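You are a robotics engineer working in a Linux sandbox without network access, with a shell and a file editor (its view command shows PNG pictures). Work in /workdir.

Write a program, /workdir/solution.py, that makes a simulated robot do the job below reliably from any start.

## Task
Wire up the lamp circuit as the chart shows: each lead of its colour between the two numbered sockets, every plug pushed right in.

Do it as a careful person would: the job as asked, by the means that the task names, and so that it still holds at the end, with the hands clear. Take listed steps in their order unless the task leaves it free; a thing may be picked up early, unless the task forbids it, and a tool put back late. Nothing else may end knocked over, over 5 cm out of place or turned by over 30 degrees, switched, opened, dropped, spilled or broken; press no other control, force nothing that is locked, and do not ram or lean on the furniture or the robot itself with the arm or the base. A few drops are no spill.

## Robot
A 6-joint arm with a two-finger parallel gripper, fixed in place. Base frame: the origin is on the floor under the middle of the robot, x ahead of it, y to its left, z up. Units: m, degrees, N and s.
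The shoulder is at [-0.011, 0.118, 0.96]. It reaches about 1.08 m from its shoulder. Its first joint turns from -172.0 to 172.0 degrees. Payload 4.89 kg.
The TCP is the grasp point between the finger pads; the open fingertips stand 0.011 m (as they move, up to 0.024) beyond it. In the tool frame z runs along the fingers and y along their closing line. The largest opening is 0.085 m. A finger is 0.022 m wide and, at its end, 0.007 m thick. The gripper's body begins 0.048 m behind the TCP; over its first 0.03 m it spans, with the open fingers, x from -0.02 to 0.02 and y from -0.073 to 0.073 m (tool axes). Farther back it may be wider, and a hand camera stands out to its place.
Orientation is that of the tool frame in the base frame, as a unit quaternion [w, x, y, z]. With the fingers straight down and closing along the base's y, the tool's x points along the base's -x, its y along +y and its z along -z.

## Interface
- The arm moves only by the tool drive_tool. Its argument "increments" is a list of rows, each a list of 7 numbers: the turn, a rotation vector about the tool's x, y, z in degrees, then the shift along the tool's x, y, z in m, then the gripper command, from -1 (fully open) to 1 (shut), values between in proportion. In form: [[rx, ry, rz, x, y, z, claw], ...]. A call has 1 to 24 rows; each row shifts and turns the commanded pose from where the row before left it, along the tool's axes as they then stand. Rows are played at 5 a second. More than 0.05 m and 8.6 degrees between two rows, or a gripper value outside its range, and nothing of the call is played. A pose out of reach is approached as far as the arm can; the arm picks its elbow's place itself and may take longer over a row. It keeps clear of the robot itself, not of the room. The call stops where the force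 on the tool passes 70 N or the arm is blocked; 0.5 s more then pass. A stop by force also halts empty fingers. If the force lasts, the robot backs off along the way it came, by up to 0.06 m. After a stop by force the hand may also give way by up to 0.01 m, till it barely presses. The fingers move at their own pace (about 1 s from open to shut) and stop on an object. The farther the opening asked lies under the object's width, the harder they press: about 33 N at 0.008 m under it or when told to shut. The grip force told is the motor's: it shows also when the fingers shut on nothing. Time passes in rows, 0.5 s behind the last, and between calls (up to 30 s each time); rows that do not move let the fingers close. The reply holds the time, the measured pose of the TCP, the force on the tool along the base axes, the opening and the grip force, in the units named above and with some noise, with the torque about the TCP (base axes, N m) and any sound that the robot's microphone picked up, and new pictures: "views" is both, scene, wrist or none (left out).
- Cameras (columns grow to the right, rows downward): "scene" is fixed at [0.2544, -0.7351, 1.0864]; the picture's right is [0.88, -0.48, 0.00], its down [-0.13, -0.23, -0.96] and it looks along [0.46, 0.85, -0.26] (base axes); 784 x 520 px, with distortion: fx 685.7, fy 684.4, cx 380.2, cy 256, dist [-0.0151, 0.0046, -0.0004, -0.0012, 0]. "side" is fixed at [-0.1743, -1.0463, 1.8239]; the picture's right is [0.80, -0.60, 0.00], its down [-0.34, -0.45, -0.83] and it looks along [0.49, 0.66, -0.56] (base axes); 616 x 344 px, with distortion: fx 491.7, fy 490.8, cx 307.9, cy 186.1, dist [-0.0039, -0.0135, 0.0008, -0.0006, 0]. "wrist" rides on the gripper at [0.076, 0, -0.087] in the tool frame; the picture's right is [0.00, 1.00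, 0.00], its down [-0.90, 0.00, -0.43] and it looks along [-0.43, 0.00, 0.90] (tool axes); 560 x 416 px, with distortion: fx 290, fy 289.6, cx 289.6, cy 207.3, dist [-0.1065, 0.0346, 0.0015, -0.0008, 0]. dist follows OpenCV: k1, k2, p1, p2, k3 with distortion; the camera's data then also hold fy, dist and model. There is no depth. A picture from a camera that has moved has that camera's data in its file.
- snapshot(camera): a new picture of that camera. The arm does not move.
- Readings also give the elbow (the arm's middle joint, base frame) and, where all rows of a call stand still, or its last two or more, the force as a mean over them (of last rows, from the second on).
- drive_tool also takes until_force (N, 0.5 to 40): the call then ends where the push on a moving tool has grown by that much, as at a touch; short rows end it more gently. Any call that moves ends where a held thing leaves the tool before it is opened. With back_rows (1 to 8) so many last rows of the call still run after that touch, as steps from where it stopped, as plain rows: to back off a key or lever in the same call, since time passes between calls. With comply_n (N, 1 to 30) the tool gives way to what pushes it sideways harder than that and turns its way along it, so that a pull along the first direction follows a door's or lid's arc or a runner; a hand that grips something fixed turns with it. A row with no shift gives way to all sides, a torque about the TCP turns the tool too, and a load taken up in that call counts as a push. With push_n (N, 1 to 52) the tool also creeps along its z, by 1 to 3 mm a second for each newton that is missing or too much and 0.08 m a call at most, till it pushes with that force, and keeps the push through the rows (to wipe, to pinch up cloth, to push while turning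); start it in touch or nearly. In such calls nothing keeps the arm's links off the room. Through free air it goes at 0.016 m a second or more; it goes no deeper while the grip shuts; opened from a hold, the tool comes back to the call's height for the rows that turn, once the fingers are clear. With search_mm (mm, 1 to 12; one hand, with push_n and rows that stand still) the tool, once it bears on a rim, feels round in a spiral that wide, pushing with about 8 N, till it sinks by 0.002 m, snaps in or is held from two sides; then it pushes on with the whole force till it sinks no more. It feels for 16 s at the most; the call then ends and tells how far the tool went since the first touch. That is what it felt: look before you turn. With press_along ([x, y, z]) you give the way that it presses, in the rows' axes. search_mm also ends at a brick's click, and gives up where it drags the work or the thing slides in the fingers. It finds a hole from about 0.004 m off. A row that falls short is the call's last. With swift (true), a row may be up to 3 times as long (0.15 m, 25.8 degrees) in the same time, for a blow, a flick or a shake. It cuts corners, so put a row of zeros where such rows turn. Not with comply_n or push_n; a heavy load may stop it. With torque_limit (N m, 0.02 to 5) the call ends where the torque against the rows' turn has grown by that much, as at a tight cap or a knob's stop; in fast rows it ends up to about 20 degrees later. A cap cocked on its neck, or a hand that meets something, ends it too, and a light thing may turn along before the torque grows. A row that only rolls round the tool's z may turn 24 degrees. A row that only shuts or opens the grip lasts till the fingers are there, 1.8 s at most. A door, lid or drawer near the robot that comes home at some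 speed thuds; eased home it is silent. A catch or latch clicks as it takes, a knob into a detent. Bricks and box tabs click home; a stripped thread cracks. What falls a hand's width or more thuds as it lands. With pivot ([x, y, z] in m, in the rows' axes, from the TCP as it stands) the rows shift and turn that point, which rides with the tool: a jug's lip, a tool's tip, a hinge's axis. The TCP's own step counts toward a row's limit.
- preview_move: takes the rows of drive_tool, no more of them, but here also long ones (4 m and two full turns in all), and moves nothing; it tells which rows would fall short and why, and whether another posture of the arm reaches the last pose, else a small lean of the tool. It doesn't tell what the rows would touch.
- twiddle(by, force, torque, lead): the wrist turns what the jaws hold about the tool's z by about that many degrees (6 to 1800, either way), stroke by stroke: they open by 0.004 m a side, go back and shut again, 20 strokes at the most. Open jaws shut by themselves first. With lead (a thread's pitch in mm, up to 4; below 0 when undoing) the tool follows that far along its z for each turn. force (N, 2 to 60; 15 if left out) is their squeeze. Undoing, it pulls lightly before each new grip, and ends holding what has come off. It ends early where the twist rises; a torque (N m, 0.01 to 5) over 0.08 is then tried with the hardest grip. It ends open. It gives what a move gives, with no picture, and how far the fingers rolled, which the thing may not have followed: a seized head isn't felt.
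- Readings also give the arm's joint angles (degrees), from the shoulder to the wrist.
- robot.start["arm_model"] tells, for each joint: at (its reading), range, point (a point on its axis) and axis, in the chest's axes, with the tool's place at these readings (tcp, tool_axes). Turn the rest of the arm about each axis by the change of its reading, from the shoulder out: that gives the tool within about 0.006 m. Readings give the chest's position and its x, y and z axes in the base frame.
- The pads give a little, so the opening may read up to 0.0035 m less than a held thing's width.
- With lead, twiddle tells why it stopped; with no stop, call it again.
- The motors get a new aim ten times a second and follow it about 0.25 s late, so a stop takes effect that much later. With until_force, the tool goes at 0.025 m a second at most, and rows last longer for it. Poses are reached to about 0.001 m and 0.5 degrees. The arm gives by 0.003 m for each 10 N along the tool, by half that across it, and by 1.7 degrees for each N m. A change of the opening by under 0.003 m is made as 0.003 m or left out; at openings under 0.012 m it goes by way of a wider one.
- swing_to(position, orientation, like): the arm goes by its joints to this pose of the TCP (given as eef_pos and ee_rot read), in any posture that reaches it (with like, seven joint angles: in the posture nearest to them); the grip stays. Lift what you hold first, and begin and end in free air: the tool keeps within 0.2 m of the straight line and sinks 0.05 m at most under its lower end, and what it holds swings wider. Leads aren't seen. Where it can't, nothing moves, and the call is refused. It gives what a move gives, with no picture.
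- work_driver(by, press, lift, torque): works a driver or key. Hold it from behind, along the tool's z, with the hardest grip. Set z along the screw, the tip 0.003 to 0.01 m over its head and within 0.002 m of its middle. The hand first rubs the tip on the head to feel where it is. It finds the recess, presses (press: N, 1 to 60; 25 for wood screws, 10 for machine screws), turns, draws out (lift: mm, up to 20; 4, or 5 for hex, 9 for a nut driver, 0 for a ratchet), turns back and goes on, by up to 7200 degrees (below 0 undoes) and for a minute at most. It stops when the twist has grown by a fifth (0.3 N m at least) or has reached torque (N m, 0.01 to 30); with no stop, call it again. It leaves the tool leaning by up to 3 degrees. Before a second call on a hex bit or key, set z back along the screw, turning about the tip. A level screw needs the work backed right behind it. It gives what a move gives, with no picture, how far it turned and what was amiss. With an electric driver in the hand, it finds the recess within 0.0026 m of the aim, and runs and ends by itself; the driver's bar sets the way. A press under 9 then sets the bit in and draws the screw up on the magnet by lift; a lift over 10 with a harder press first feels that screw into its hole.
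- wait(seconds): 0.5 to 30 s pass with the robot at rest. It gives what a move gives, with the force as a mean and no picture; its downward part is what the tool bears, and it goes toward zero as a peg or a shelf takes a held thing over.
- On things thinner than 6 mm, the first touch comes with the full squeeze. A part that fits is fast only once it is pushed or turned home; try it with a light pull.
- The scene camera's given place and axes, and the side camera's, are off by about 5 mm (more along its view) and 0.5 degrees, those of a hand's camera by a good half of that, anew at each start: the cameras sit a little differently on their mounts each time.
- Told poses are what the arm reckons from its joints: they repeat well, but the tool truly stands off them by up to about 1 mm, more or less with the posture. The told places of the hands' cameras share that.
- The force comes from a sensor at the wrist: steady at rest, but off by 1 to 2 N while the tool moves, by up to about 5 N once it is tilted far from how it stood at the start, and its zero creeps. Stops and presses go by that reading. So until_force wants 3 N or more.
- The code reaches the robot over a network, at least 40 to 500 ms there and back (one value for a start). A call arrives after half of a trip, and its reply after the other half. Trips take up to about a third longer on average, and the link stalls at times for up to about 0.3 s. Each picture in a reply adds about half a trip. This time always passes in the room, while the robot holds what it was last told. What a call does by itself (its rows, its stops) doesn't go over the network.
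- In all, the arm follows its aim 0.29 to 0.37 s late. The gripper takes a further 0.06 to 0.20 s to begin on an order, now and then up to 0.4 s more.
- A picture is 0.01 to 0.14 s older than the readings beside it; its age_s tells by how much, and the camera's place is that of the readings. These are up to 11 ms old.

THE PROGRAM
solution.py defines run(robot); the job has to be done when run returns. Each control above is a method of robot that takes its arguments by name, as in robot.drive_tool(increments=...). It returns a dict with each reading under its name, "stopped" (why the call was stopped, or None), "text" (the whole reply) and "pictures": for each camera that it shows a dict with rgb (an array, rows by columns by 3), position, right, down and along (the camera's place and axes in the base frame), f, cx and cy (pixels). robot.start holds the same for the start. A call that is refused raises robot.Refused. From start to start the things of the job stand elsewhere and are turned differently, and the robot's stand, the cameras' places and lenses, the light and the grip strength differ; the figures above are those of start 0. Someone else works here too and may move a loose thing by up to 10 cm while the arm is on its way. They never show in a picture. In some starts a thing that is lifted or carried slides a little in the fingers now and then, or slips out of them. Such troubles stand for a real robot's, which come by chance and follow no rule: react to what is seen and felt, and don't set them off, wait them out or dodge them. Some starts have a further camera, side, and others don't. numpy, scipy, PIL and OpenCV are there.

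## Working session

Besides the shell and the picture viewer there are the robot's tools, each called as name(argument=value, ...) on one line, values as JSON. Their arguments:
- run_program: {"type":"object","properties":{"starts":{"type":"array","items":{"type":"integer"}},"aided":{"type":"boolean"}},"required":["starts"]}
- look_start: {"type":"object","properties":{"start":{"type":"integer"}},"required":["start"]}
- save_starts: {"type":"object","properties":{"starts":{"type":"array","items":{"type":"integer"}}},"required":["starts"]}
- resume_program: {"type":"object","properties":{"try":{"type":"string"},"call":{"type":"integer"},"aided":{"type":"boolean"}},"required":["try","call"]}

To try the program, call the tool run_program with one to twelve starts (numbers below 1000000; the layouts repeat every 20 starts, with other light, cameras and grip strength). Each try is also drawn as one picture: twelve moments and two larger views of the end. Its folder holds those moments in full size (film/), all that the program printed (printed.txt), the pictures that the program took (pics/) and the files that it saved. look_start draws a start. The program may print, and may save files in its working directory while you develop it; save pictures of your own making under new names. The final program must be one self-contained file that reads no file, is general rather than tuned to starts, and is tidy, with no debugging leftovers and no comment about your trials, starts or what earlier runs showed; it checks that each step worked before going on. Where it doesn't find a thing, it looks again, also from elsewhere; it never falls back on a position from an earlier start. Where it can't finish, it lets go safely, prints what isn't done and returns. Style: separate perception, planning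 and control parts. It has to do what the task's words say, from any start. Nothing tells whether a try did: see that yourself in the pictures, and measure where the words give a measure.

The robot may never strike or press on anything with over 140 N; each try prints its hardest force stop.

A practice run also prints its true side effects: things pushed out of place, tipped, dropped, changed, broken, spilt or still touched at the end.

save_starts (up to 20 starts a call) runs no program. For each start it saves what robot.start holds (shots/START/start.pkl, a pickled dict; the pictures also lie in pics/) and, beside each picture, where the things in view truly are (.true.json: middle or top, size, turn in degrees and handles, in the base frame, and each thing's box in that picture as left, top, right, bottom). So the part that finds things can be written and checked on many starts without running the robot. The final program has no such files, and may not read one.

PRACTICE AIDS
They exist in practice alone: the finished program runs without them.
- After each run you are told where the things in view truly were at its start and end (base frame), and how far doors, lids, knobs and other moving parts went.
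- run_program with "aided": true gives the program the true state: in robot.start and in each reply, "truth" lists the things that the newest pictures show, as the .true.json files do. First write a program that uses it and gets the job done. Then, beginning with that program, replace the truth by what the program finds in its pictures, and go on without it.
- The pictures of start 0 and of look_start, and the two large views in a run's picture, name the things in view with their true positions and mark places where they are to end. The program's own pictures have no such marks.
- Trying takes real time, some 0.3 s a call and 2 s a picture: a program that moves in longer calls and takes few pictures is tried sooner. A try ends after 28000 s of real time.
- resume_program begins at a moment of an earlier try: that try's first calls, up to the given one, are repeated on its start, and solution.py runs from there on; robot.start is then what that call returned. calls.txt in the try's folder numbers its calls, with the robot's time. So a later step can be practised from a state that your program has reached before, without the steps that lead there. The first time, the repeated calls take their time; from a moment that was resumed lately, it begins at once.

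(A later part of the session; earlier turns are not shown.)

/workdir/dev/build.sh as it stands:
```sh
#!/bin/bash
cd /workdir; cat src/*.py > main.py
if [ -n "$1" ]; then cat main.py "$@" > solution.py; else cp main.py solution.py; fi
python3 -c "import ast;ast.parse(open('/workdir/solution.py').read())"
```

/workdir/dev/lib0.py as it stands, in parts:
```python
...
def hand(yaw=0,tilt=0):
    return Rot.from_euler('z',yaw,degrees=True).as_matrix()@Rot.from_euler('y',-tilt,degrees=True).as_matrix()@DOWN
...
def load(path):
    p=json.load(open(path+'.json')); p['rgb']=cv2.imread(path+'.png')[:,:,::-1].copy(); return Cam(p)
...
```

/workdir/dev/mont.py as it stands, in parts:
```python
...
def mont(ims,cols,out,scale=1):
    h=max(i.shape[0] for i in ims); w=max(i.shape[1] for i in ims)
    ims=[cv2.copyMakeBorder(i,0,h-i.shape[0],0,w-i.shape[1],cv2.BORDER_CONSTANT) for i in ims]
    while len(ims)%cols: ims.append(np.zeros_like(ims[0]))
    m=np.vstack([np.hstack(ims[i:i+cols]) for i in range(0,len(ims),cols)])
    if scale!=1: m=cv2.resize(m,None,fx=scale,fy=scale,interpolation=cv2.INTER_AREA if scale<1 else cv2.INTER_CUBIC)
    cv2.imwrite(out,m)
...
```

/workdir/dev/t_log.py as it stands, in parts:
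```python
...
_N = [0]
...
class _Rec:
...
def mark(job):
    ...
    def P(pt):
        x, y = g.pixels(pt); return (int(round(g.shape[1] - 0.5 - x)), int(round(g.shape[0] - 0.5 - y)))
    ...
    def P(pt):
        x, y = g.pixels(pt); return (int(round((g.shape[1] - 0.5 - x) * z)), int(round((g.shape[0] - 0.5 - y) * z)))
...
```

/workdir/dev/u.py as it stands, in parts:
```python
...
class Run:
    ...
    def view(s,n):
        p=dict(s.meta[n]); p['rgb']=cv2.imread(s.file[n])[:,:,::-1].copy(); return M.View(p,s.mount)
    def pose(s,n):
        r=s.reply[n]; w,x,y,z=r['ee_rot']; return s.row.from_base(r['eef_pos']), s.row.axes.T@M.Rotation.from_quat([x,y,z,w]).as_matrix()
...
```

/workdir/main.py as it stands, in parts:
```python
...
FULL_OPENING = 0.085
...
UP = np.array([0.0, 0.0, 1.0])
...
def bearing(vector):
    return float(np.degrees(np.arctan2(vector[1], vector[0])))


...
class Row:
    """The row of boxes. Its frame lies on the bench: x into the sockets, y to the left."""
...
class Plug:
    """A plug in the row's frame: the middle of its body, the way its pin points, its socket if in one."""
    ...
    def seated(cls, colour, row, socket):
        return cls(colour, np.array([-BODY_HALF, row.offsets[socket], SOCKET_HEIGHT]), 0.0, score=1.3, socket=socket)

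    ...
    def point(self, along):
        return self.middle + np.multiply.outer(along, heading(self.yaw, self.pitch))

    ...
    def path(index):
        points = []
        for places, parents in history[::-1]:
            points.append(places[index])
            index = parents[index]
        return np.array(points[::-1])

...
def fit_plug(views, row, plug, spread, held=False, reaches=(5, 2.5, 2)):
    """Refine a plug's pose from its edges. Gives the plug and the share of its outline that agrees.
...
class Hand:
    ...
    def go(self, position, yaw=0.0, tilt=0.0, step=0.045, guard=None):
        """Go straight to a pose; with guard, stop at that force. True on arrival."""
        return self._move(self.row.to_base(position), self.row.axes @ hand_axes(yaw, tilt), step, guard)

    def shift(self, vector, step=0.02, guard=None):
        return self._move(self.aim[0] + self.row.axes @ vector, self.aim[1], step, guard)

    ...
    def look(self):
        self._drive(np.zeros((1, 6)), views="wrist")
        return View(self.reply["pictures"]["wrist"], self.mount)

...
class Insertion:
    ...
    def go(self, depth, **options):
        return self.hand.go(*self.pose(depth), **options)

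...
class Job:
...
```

```bash
cd /workdir && cat > dev/q.py <<'E'
import sys; sys.path.insert(0,'/workdir/dev')
from u import *
r=Run(sys.argv[1]); ns=[n for n in sorted(r.file) if int(sys.argv[2])<=n<=int(sys.argv[3])]
for n in ns:
    p,a=r.pose(n); print(n,p*1000,round(M.bearing((a@M.FINGERS_DOWN)[:,0])),r.reply[n]['force'],r.reply[n]['grip_width'],r.reply[n].get('joint angles',r.reply[n].get('joint_angles')))
mont('v/a.png',int(sys.argv[4]) if len(sys.argv)>4 else 3,float(sys.argv[5]) if len(sys.argv)>5 else 0.8,[r.file[n] for n in ns])
E
cat dev/mont.py; python3 dev/q.py 010_start0 498 524; cat runs/010_start0/printed.txt | head -20
```

```text
import sys,cv2,numpy as np
def mont(ims,cols,out,scale=1):
    h=max(i.shape[0] for i in ims); w=max(i.shape[1] for i in ims)
    ims=[cv2.copyMakeBorder(i,0,h-i.shape[0],0,w-i.shape[1],cv2.BORDER_CONSTANT) for i in ims]
    while len(ims)%cols: ims.append(np.zeros_like(ims[0]))
    m=np.vstack([np.hstack(ims[i:i+cols]) for i in range(0,len(ims),cols)])
    if scale!=1: m=cv2.resize(m,None,fx=scale,fy=scale,interpolation=cv2.INTER_AREA if scale<1 else cv2.INTER_CUBIC)
    cv2.imwrite(out,m)
if __name__=='__main__':
    ims=[]
    for f in sys.argv[4:]:
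        i=cv2.imread(f)
        if 'wrist' in f: i=np.ascontiguousarray(i[::-1,::-1])
        cv2.putText(i,f.split('/')[-1][:-4],(4,14),0,0.5,(255,0,255),1); ims.append(i)
    mont(ims,int(sys.argv[2]),sys.argv[1],float(sys.argv[3]))
499 [-50.849   34.9512  85.4751] 0 [0.0, -0.3, 1.4] 0.0853 [-6.0, 42.9, 0.0, 78.6, 121.4, 89.6, -5.5]
501 [-58.4163 -34.2523  85.4751] 0 [0.5, 0.3, 0.4] 0.0853 [-11.5, 41.7, 0.0, 80.7, 122.3, 89.6, -11.0]
518 [-116.181  -108.9796  101.0751] -3 [1.6, 1.9, -0.8] 0.0853 [-18.5, 34.4, 0.0, 91.3, 126.2, 90.5, -15.8]
520 [-132.9972  -74.5876  139.7751] -6 [2.4, 0.9, -1.7] 0.0847 [-14.9, 28.5, 0.0, 95.5, 127.3, 93.4, -9.2]
522 [-242.5718  294.9607  320.3751] 1 [0.3, -0.5, 1.3] 0.0847 [17.9, 17.4, 0.0, 81.9, 99.3, 89.0, 16.7]
524 [-58.3731  86.1477  90.4751] 1 [0.0, 0.0, 1.0] 0.0847 [-2.1, 42.4, 0.0, 78.5, 120.5, 89.1, -3.3]
seated 13 setbacks 6Traceback (most recent call last):
  File "/workdir/dev/q.py", line 6, in <module>
    mont('v/a.png',int(sys.argv[4]) if len(sys.argv)>4 else 3,float(sys.argv[5]) if len(sys.argv)>5 else 0.8,[r.file[n] for n in ns])
    ~~~~^^^^^^^^^^^^^^^^^^^^^^^^^^^^^^^^^^^^^^^^^^^^^^^^^^^^^^^^^^^^^^^^^^^^^^^^^^^^^^^^^^^^^^^^^^^^^^^^^^^^^^^^^^^^^^^^^^^^^^^^^^^^^
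  File "/workdir/dev/mont.py", line 3, in mont
    h=max(i.shape[0] for i in ims); w=max(i.shape[1] for i in ims)
  File "/workdir/dev/mont.py", line 3, in <genexpr>
    h=max(i.shape[0] for i in ims); w=max(i.shape[1] for i in ims)
          ^^^^^^^
AttributeError: 'str' object has no attribute 'shape'
```

```bash
cd /workdir && sed -i '$d' dev/q.py && cat >> dev/q.py <<'E'
ims=[]
for n in ns:
    i=cv2.imread(r.file[n]); cv2.putText(i,str(n),(4,20),0,0.7,(255,0,255),2); ims.append(i)
mont(ims,int(sys.argv[4]) if len(sys.argv)>4 else 3,'v/a.png',float(sys.argv[5]) if len(sys.argv)>5 else 0.8)
E
python3 dev/q.py 010_start0 498 524 >/dev/null
```

```text
(no output)
```

View /workdir/v/a.png

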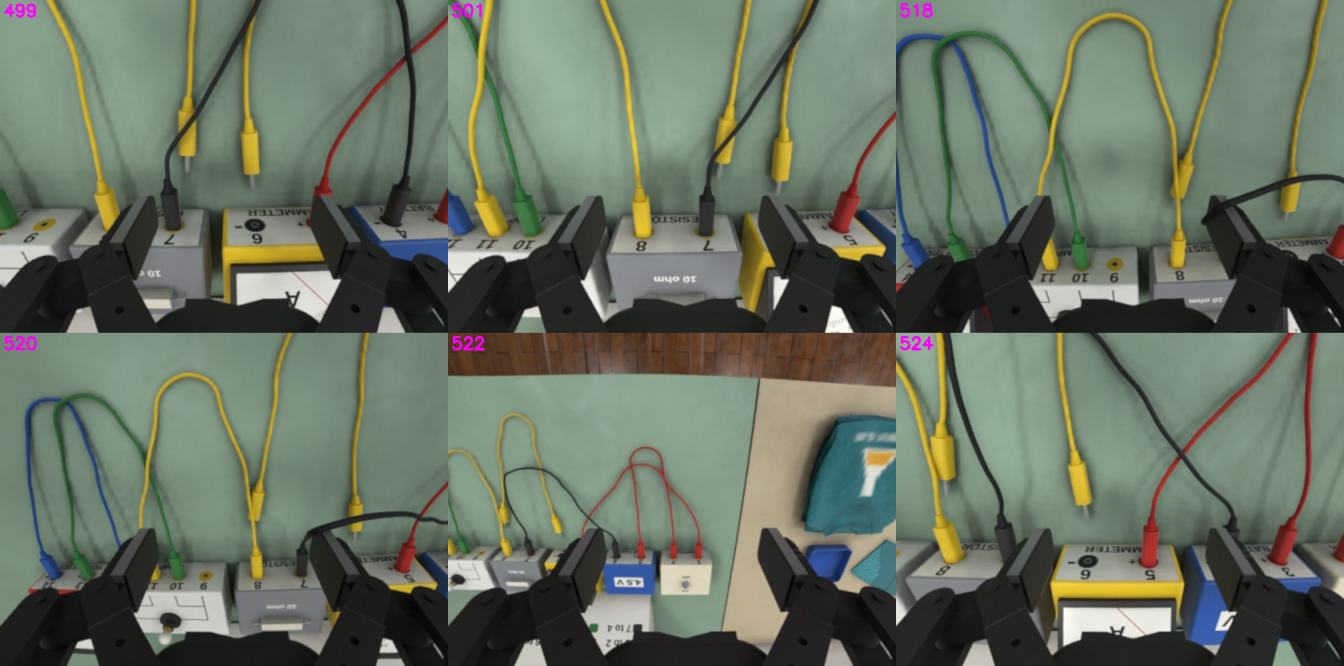

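```bash
cd /workdir && cat > dev/ov.py <<'E'
import sys,glob,cv2,numpy as np
sys.path.insert(0,'/workdir/dev')
from mont import mont
# usage: run lo hi y_hi y_lo cols scale
run,lo,hi=sys.argv[1],int(sys.argv[2]),int(sys.argv[3])
yh,yl=(float(sys.argv[4]),float(sys.argv[5])) if len(sys.argv)>5 else (470,-500)
ims=[]
for f in sorted(glob.glob(f'/workdir/runs/{run}/ov_*.jpg')):
    n=int(f[-8:-4])
    if lo<=n<=hi:
        i=cv2.imread(f)[:400,max(int(470-yh),0):int(470-yl)].copy(); cv2.putText(i,str(n),(4,392),0,0.8,(255,255,255),2); ims.append(i)
mont(ims,int(sys.argv[6]) if len(sys.argv)>6 else 2,'/workdir/v/a.png',float(sys.argv[7]) if len(sys.argv)>7 else 0.7)
E
python3 dev/ov.py 010_start0 79 258 440 40 4 0.9; cp v/a.png v/b.png; python3 dev/ov.py 010_start3 18 309 440 40 4 0.9
```

```text
(no output)
```

View /workdir/v/b.png

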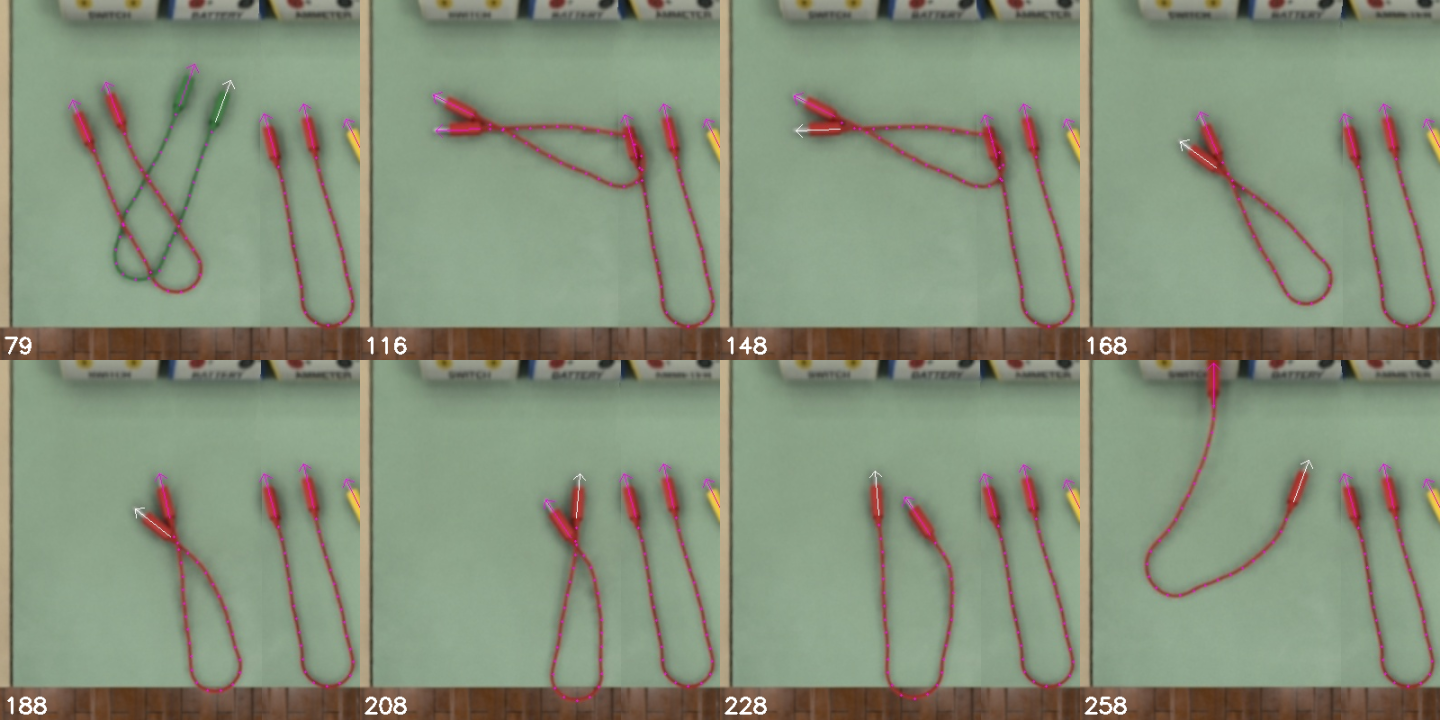

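View /workdir/v/a.png

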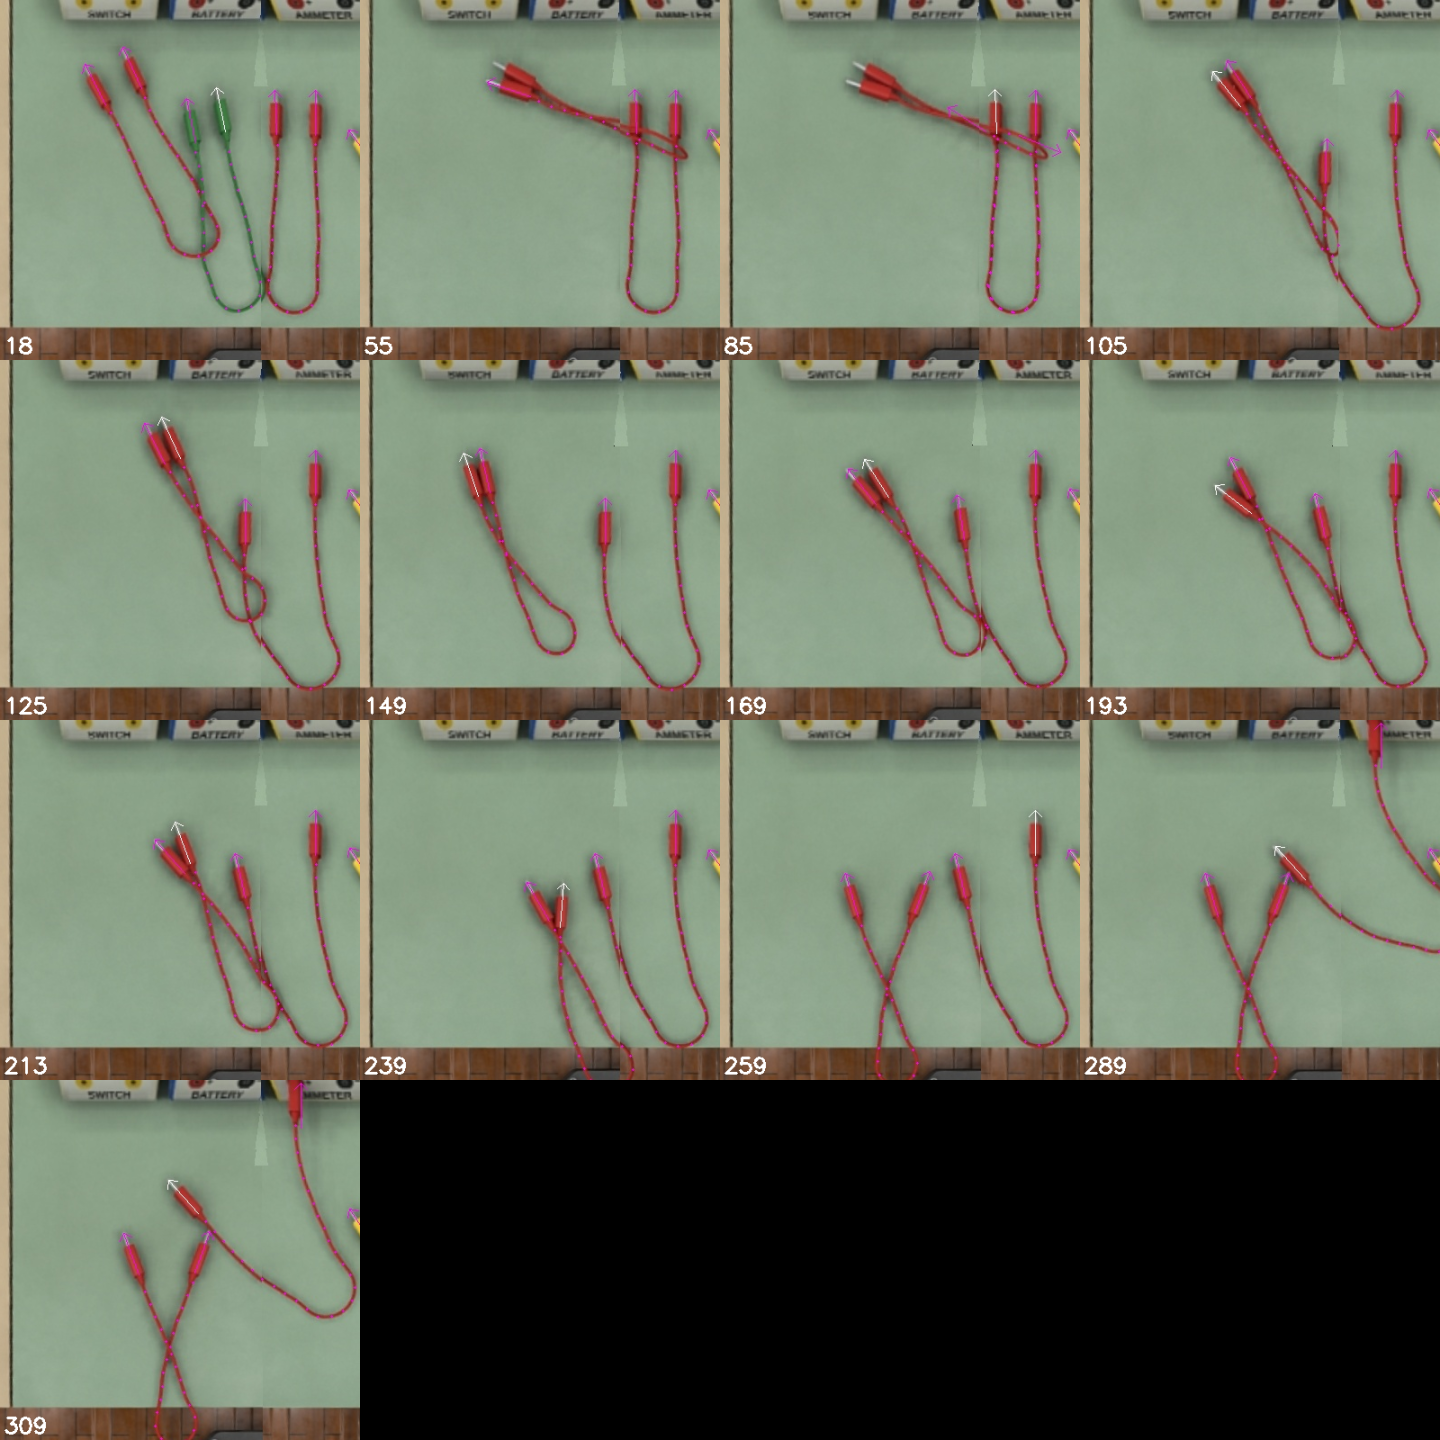

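```bash
cd /workdir && python3 - <<'E'
import sys,cv2
sys.path.insert(0,'dev')
from mont import mont
fs=['010_start0/ov_0411','010_start0/ov_0554','010_start3/ov_0493','010_start3/ov_0722','010_start4/ov_0272','010_start4/ov_0407','010_start4/ov_0491','010_start4/ov_0714']
ims=[]
for f in fs:
    i=cv2.imread(f'runs/{f}.jpg')[:370,40:920].copy(); cv2.putText(i,f[4:],(4,362),0,0.7,(255,255,255),2); ims.append(i)
mont(ims,2,'v/a.png',0.85)
E
```

```text
(no output)
```

View /workdir/v/a.png

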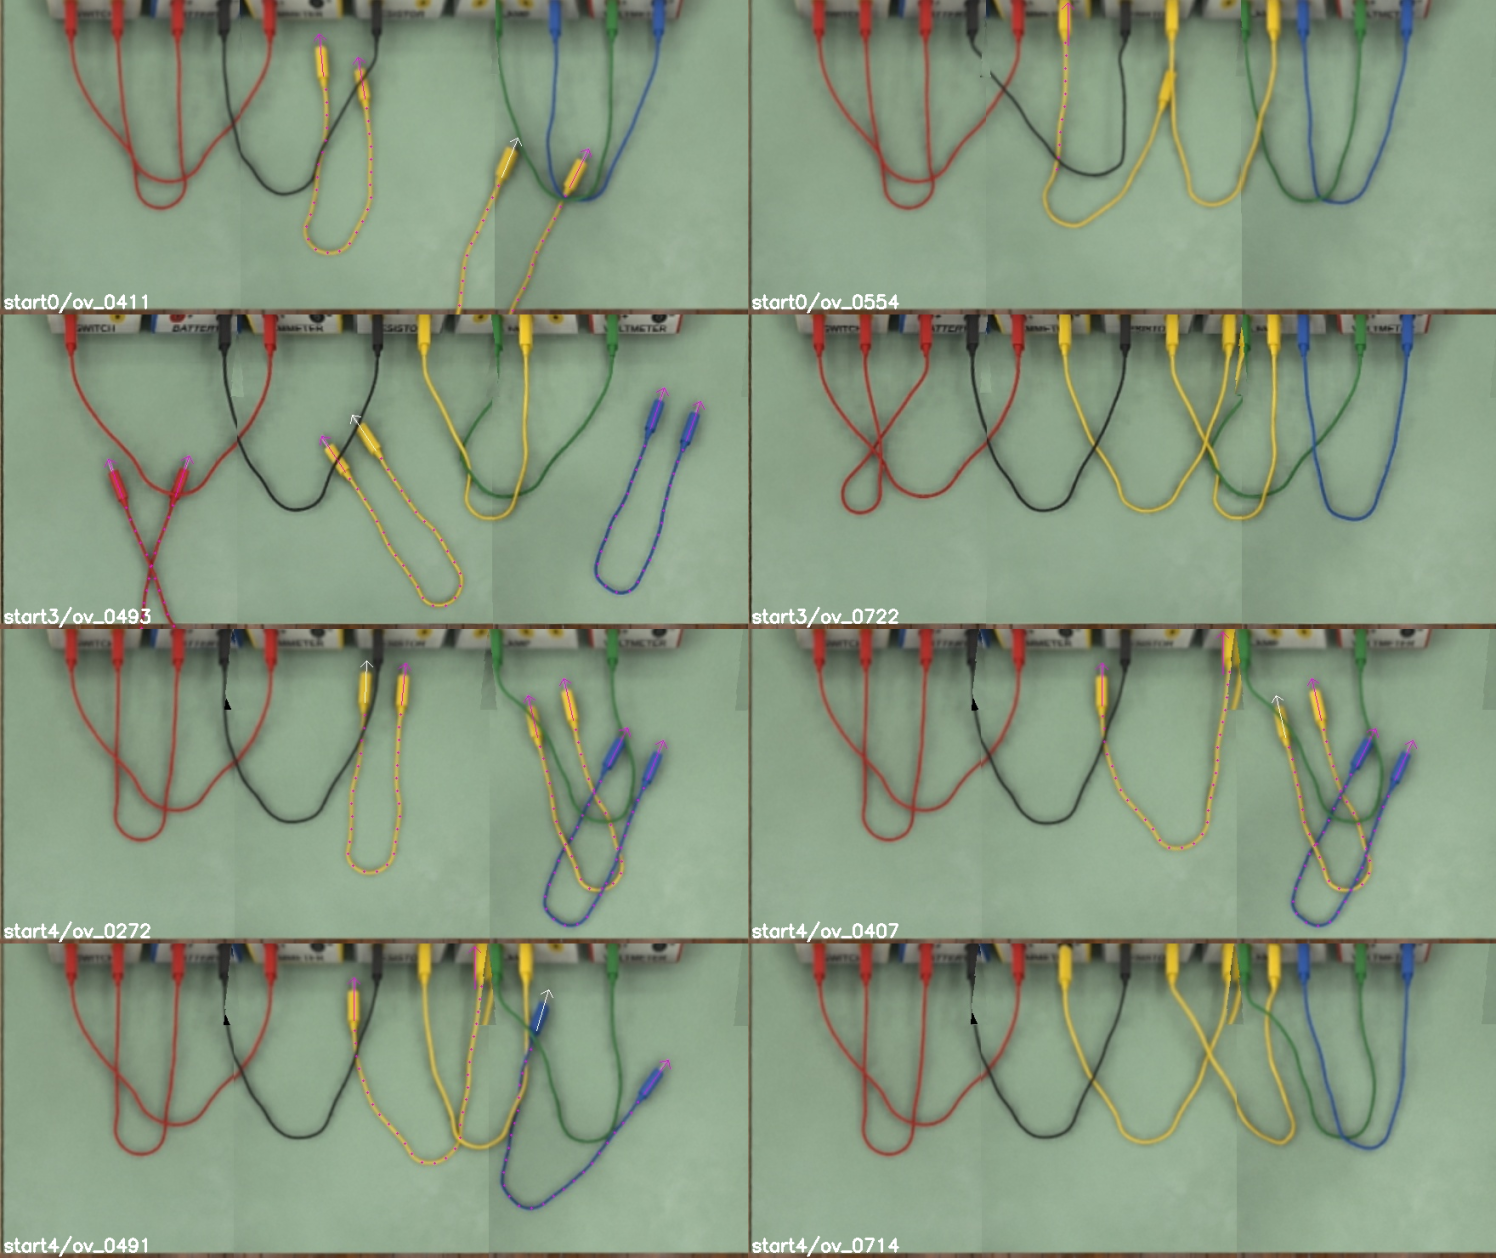

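```bash
cd /workdir && python3 dev/mont.py v/a.png 6 1 runs/010_start0/nr_0501.jpg runs/010_start4/nr_0276.jpg runs/010_start4/nr_029[6-9].jpg runs/010_start4/nr_030[0-9].jpg runs/010_start4/nr_032[0-9].jpg runs/010_start4/nr_0572.jpg runs/010_start4/nr_0662.jpg 2>&1 | tail -3; ls runs/010_start4/nr_0[23]* | tr '\n' ' '
```

```text
runs/010_start4/nr_0207.jpg runs/010_start4/nr_0244.jpg runs/010_start4/nr_0276.jpg runs/010_start4/nr_0280.jpg runs/010_start4/nr_0296.jpg runs/010_start4/nr_0300.jpg runs/010_start4/nr_0321.jpg runs/010_start4/nr_0342.jpg runs/010_start4/nr_0358.jpg runs/010_start4/nr_0378.jpg 
```

View /workdir/v/a.png

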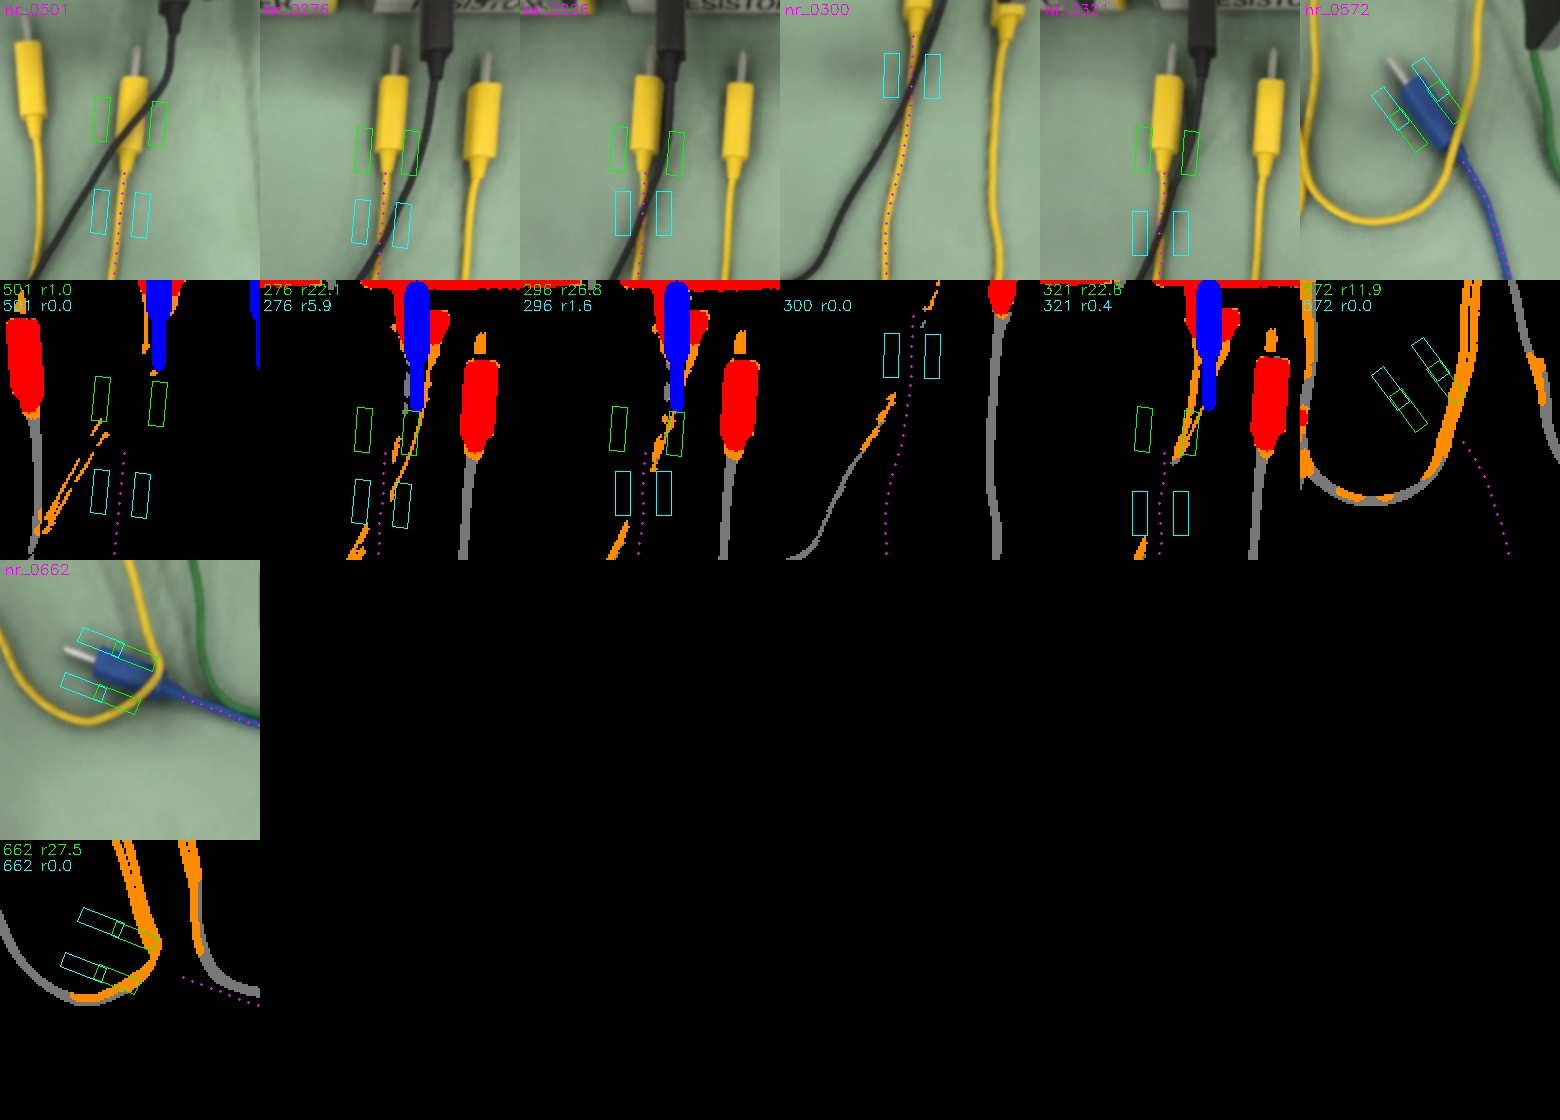

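```bash
cd /workdir && python3 dev/q.py 010_start4 570 586 3 0.7; cp v/a.png v/b.png;  python3 dev/q.py 010_start4 660 678 4 0.7; python3 -c "
import cv2,numpy as np
a=cv2.imread('v/b.png');b=cv2.imread('v/a.png')
a=np.hstack([a[:291],a[291:582,:392]]) if a.shape[0]>300 else a
w=max(a.shape[1],b.shape[1]); P=lambda i:cv2.copyMakeBorder(i,0,0,0,w-i.shape[1],0)
cv2.imwrite('v/a.png',np.vstack([P(a),P(b)]))"
```

```text
570 [-174.5783 -146.4145   83.7924] 0 [0.0, -1.2, -0.8] 0.0853 [-34.4, 28.3, 0.0, 105.1, 133.5, 89.9, -34.5]
572 [-131.9665 -202.0054   83.7924] 0 [-0.2, -1.0, 0.3] 0.0853 [-36.3, 34.7, 0.0, 93.8, 128.7, 89.9, -36.4]
584 [-166.866  -204.3129  125.6924] 21 [8.3, 2.8, -6.7] 0.0843 [-40.8, 27.4, 0.0, 98.7, 126.0, 83.8, -61.7]
586 [-243.0082   -6.5291  316.2924] 1 [0.0, -1.9, 0.0] 0.0853 [-25.4, -0.6, 0.0, 103.5, 103.2, 89.1, -26.1]
660 [-207.8697 -187.0216   85.0924] 0 [-0.4, -1.6, 0.3] 0.0849 [-39.6, 26.7, 0.0, 107.5, 134.2, 90.1, -39.7]
662 [-142.9644 -211.7078   85.1924] 0 [-0.6, -1.7, 0.0] 0.0849 [-37.6, 34.0, 0.0, 94.8, 128.9, 90.1, -37.6]
676 [-178.9661 -204.0154  126.7924] 38 [0.6, -0.9, -0.8] 0.0853 [-41.1, 26.1, 0.0, 100.5, 126.8, 85.0, -79.2]
678 [-232.3094   -0.6268  311.6924] -1 [-0.2, -1.7, -0.4] 0.0853 [-23.5, 1.6, 0.0, 101.7, 102.8, 90.6, -22.6]
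```

View /workdir/v/a.png

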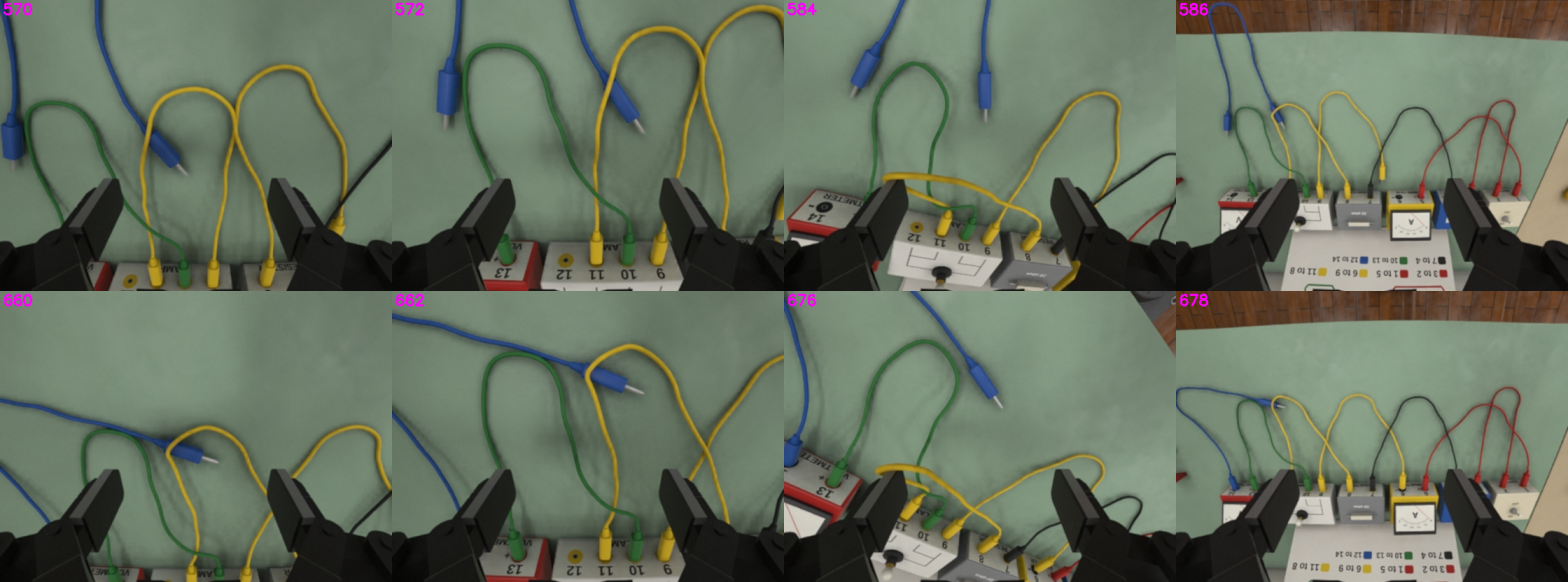

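```bash
cd /workdir && cat > dev/t_resume.py <<'E'


def _resume(robot, name, call):
    state, h = _pickle.load(open(f'/workdir/runs/{name}/state_{call:04d}.pkl', 'rb'))
    _N[0] = call
    job = Job(_Rec(robot))
    job.row = job.hand.row = Row(*state['row'][1:])
    job.hand.mount, job.hand.opening, job.hand.aim = h['mount'], h['opening'], h['aim']
    job.seated = state['seated']
    return job
E
cat > dev/t_check.py <<'E'
def run(robot):
    job = _resume(robot, '010_start4', 708); hand = job.hand
    mark(job)
    hand.opening = FULL_OPENING
    hand.shift(0.03 * UP, guard=6)
    for tilt, x, z in ((10, -0.03, 0.095), (0, -0.02, 0.10)):
        for y in (-0.32, -0.18, -0.04, 0.113, 0.284)[::1 if tilt else -1]:
            hand.go([x, y, z], 0, tilt); hand.look()
    _pickle.dump(_PICS, open('pics.pkl', 'wb'))
E
dev/build.sh dev/t_log.py dev/t_resume.py dev/t_check.py
```

```text
(no output)
```

resume_program(try="010_start4", call=708)

```text
start 4: the program ran to its end; ended at 1373 s after 21 calls; force stops 2, the hardest at 111 N; side effects: none; picture: runs/011_start4/film.png
truly, at the start (base frame, m): red lead middle [0.587, -0.012, 0.742]; red plug middle [0.707, 0.039, 0.746], turned -77.0 degrees; red plug middle [0.717, -0.004, 0.746], turned -77.0 degrees; red lead middle [0.528, 0.195, 0.742]; red plug middle [0.649, 0.244, 0.746], turned -77.0 degrees; red plug middle [0.658, 0.201, 0.746], turned -77.0 degrees; yellow lead middle [0.593, -0.33, 0.743]; yellow plug middle [0.706, -0.273, 0.746], turned -77.0 degrees; yellow plug middle [0.725, -0.315, 0.746], turned -77.0 degrees; yellow lead middle [0.616, -0.087, 0.742]; yellow plug middle [0.745, -0.075, 0.746], turned -94.0 degrees; yellow plug middle [0.742, -0.119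, 0.746], turned -94.0 degrees; black lead middle [0.584, -0.154, 0.742]; black plug middle [0.713, -0.172, 0.746], turned -107.0 degrees; black plug middle [0.7, -0.214, 0.746], turned -108.0 degrees; green lead middle [0.615, 0.179, 0.744]
truly, at the end (base frame, m): red lead middle [0.669, 0.149, 0.751]; red plug middle [0.781, 0.268, 0.766], turned -90.0 degrees; red plug middle [0.781, 0.031, 0.766], turned -90.0 degrees; red lead middle [0.654, 0.186, 0.75]; red plug middle [0.781, 0.217, 0.766], turned -90.0 degrees; red plug middle [0.781, 0.15, 0.766], turned -90.0 degrees; yellow lead middle [0.661, -0.231, 0.755]; yellow plug middle [0.781, -0.14, 0.766], turned -90.0 degrees; yellow plug middle [0.778, -0.27, 0.766], turned -90.0 degrees; yellow lead middle [0.658, -0.114, 0.75]; yellow plug middle [0.776, -0.021, 0.765], turned -90.0 degrees; yellow plug middle [0.781, -0.204, 0.766], turned -90.0 degrees; black lead middle [0.662, 0.006, 0.749]; black plug middle [0.781, 0.097, 0.766], turned -90.0 degrees; black plug middle [0.781, -0.088, 0.766], turned -90.0 degrees; green lead middle [0.665, -0.328, 0.754]
```

```bash
cd /workdir && python3 dev/q.py 011_start4 700 740 3 0.95 | cut -c1-50
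```

```text
711 [ -29.7413 -319.9836   95.1924] 0 [-0.2, -1.5,
713 [ -29.5712 -179.9836   95.3924] 0 [0.1, -1.6, 
715 [-29.701  -40.0836  95.3924] 0 [-0.1, -1.5, 0.
717 [-30.1336 112.9163  94.8924] 0 [0.0, -1.4, -0.
719 [-29.7701 283.9164  94.7924] 0 [-0.2, -1.5, 0.
721 [-19.7701 283.7185 100.4924] 0 [0.0, -1.0, -0.
723 [-19.6336 112.9185  99.5924] 0 [-0.1, -1.3, -0
725 [-19.401  -40.0814  99.8924] 0 [0.5, -1.0, -0.
727 [ -19.8711 -180.1815   99.9924] 0 [0.2, -0.7, 
729 [ -20.0413 -320.0815   99.8924] 0 [0.6, -0.7, 
```

View /workdir/v/a.png

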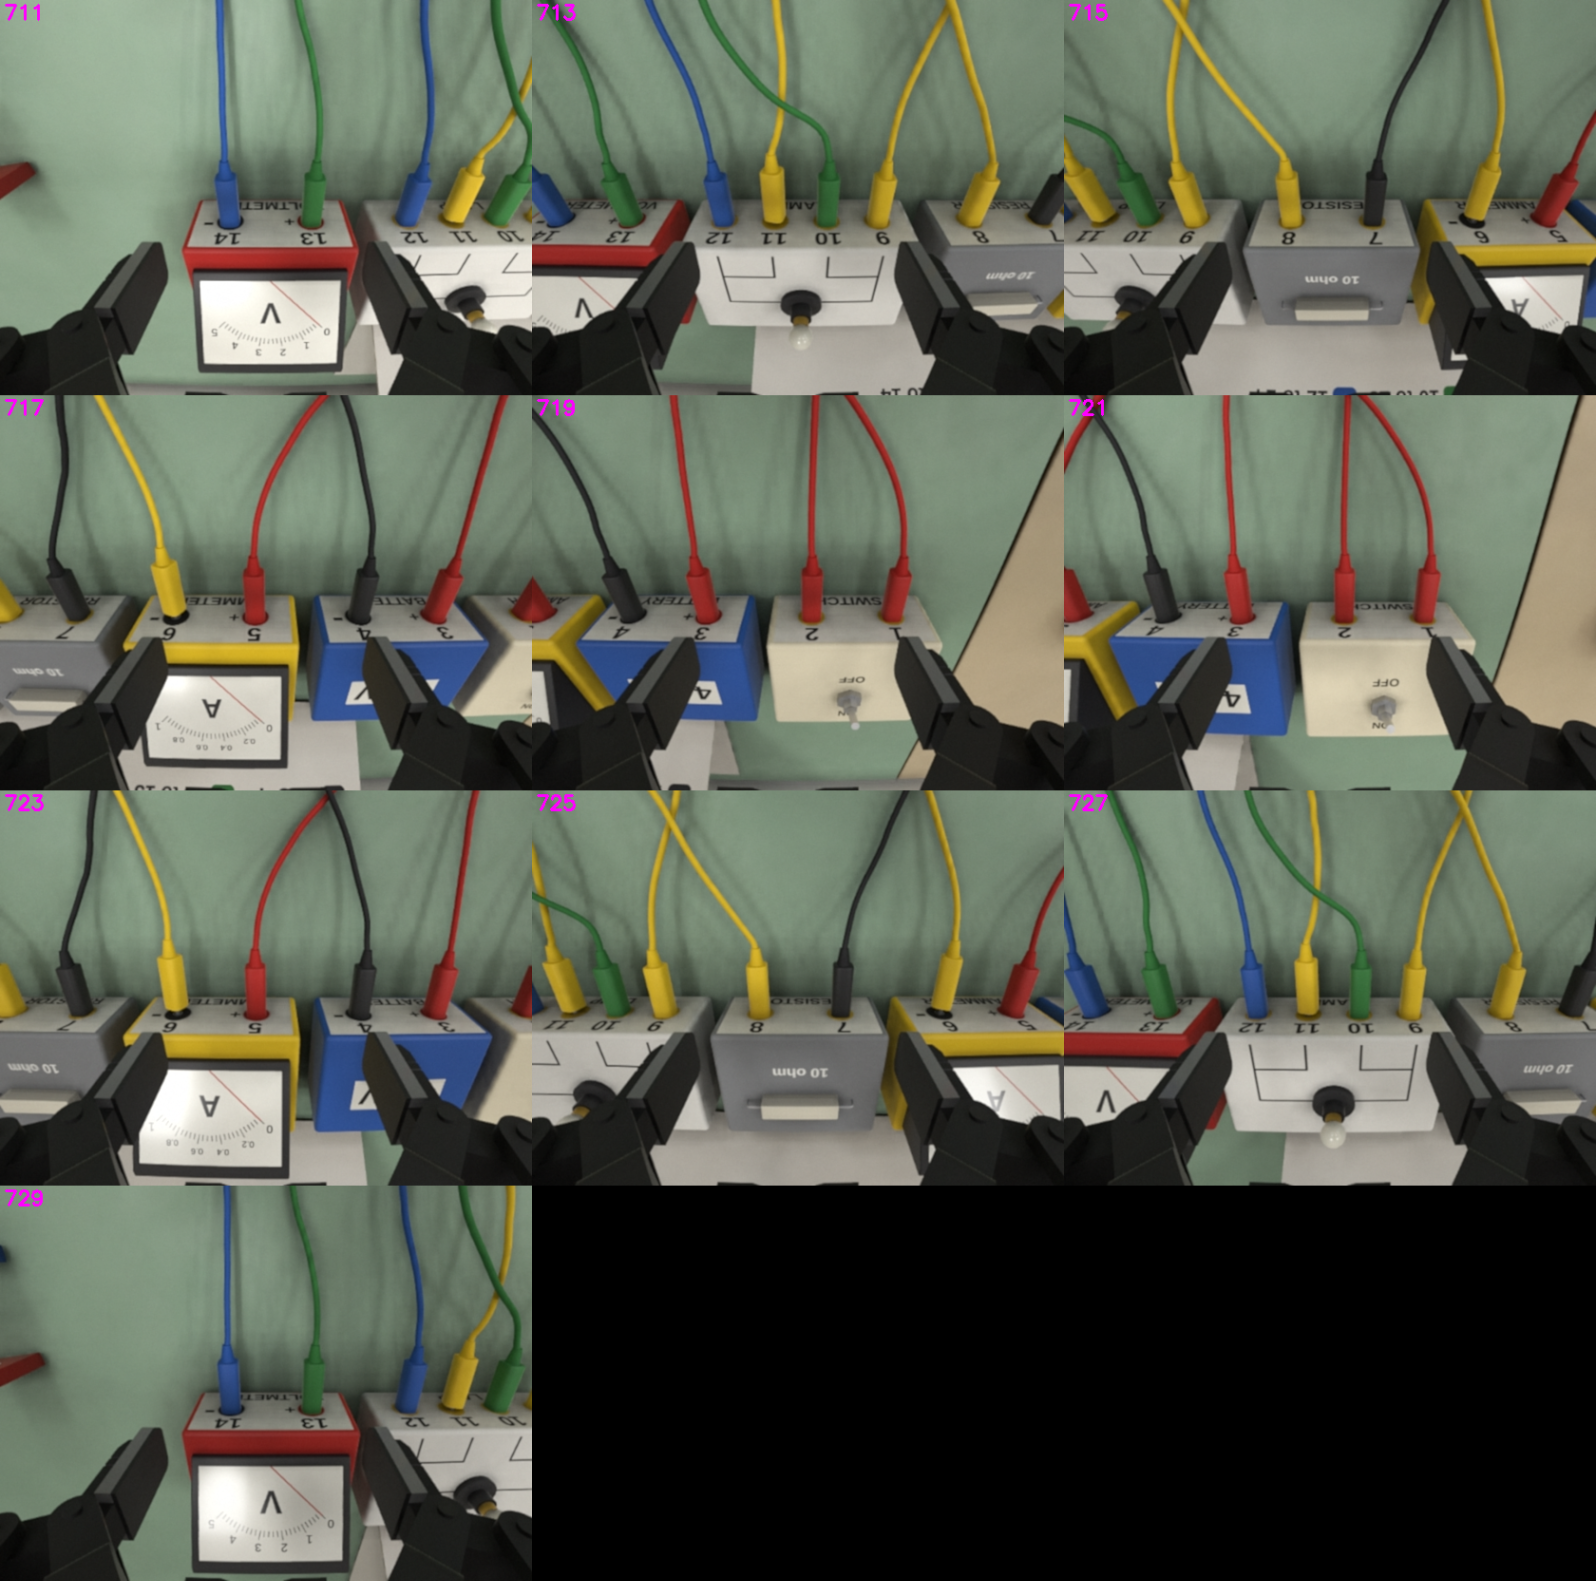

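```bash
cd /workdir && cat > dev/c1.py <<'E'
from u import *
from dataclasses import replace
r=Run('011_start4'); st,_=r.state(708)
def gap(view,row,plug):
    fits=[M.fit_plug([view],row,replace(plug,middle=plug.middle-out*M.AHEAD),(0.003,0.0007,0.0003,1.5,1.5),reaches=(4,2.5,2)) for out in (0,0.004,0.008,0.012)]
    return [(round(-1000*f.point(M.BODY_HALF)[0],1),round(a,2)) for f,a in fits]
for n in sorted(r.file):
    v=r.view(n); y=r.pose(n)[0][1]
    for k,c in sorted(st['seated'].items()):
        if abs(r.row.offsets[k]-y)<0.065: print(n,k+1,c,*[f'{g:5.1f}/{a:.2f}' for g,a in gap(v,r.row,M.Plug.seated(c,r.row,k))])
E
cd dev && python3 c1.py
```

```text
711 13 green  -0.6/0.71   0.7/0.57   8.7/0.47   9.6/0.41
711 14 blue  -0.3/0.80   0.4/0.73   7.6/0.47  12.1/0.45
713 9 yellow  -0.3/0.88  -0.2/0.86  13.0/0.35  19.1/0.33
713 10 green  -0.0/0.65   2.3/0.51   8.0/0.43  11.9/0.31
713 11 yellow   1.6/0.78   3.8/0.82   9.2/0.51  12.9/0.39
713 12 blue  -0.1/0.86  -0.1/0.86   7.7/0.43   8.2/0.45
715 7 black   0.1/0.88   0.1/0.88   7.3/0.43  12.6/0.41
715 8 yellow   0.2/0.88   0.2/0.82   8.0/0.47  12.8/0.35
717 4 black  -0.5/0.84  -0.5/0.76   7.5/0.41  12.9/0.37
717 5 red  -0.4/0.76   3.1/0.57   8.4/0.47   8.6/0.47
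717 6 yellow   1.8/0.57   5.7/0.80   5.7/0.80  11.4/0.45
719 1 red  -0.6/0.80   3.6/0.49  10.5/0.35  13.9/0.39
719 2 red  -0.2/0.88   4.6/0.53   8.4/0.47  13.5/0.39
719 3 red  -0.4/0.84  -0.4/0.71  10.6/0.39  13.3/0.39
721 1 red  -0.1/0.82   3.4/0.51   9.5/0.39  13.2/0.35
721 2 red   0.1/0.84   4.8/0.55   8.6/0.47  11.8/0.43
721 3 red  -0.2/0.78   0.1/0.78   9.3/0.41  15.0/0.39
723 4 black  -0.1/0.80   2.0/0.63   8.8/0.47  11.1/0.51
723 5 red   0.1/0.67   0.1/0.84   7.6/0.47  11.4/0.43
723 6 yellow   3.9/0.71   5.8/0.86   5.8/0.86  10.5/0.47
725 7 black   0.2/0.84   6.1/0.55   6.9/0.51  10.5/0.45
725 8 yellow   0.5/0.69   1.5/0.82  11.0/0.41  11.1/0.41
727 9 yellow  -0.4/0.84  -0.3/0.84  10.4/0.39  13.9/0.33
727 10 green  -0.2/0.57   3.8/0.47   7.9/0.39  13.4/0.31
727 11 yellow  -0.5/0.67   3.7/0.82  11.6/0.43  11.8/0.47
727 12 blue  -0.2/0.82   4.5/0.49  10.5/0.43  10.7/0.43
729 13 green   2.5/0.78   5.0/0.59  10.6/0.43  10.6/0.45
729 14 blue  -0.1/0.80   6.3/0.51   6.4/0.55  10.7/0.43
```

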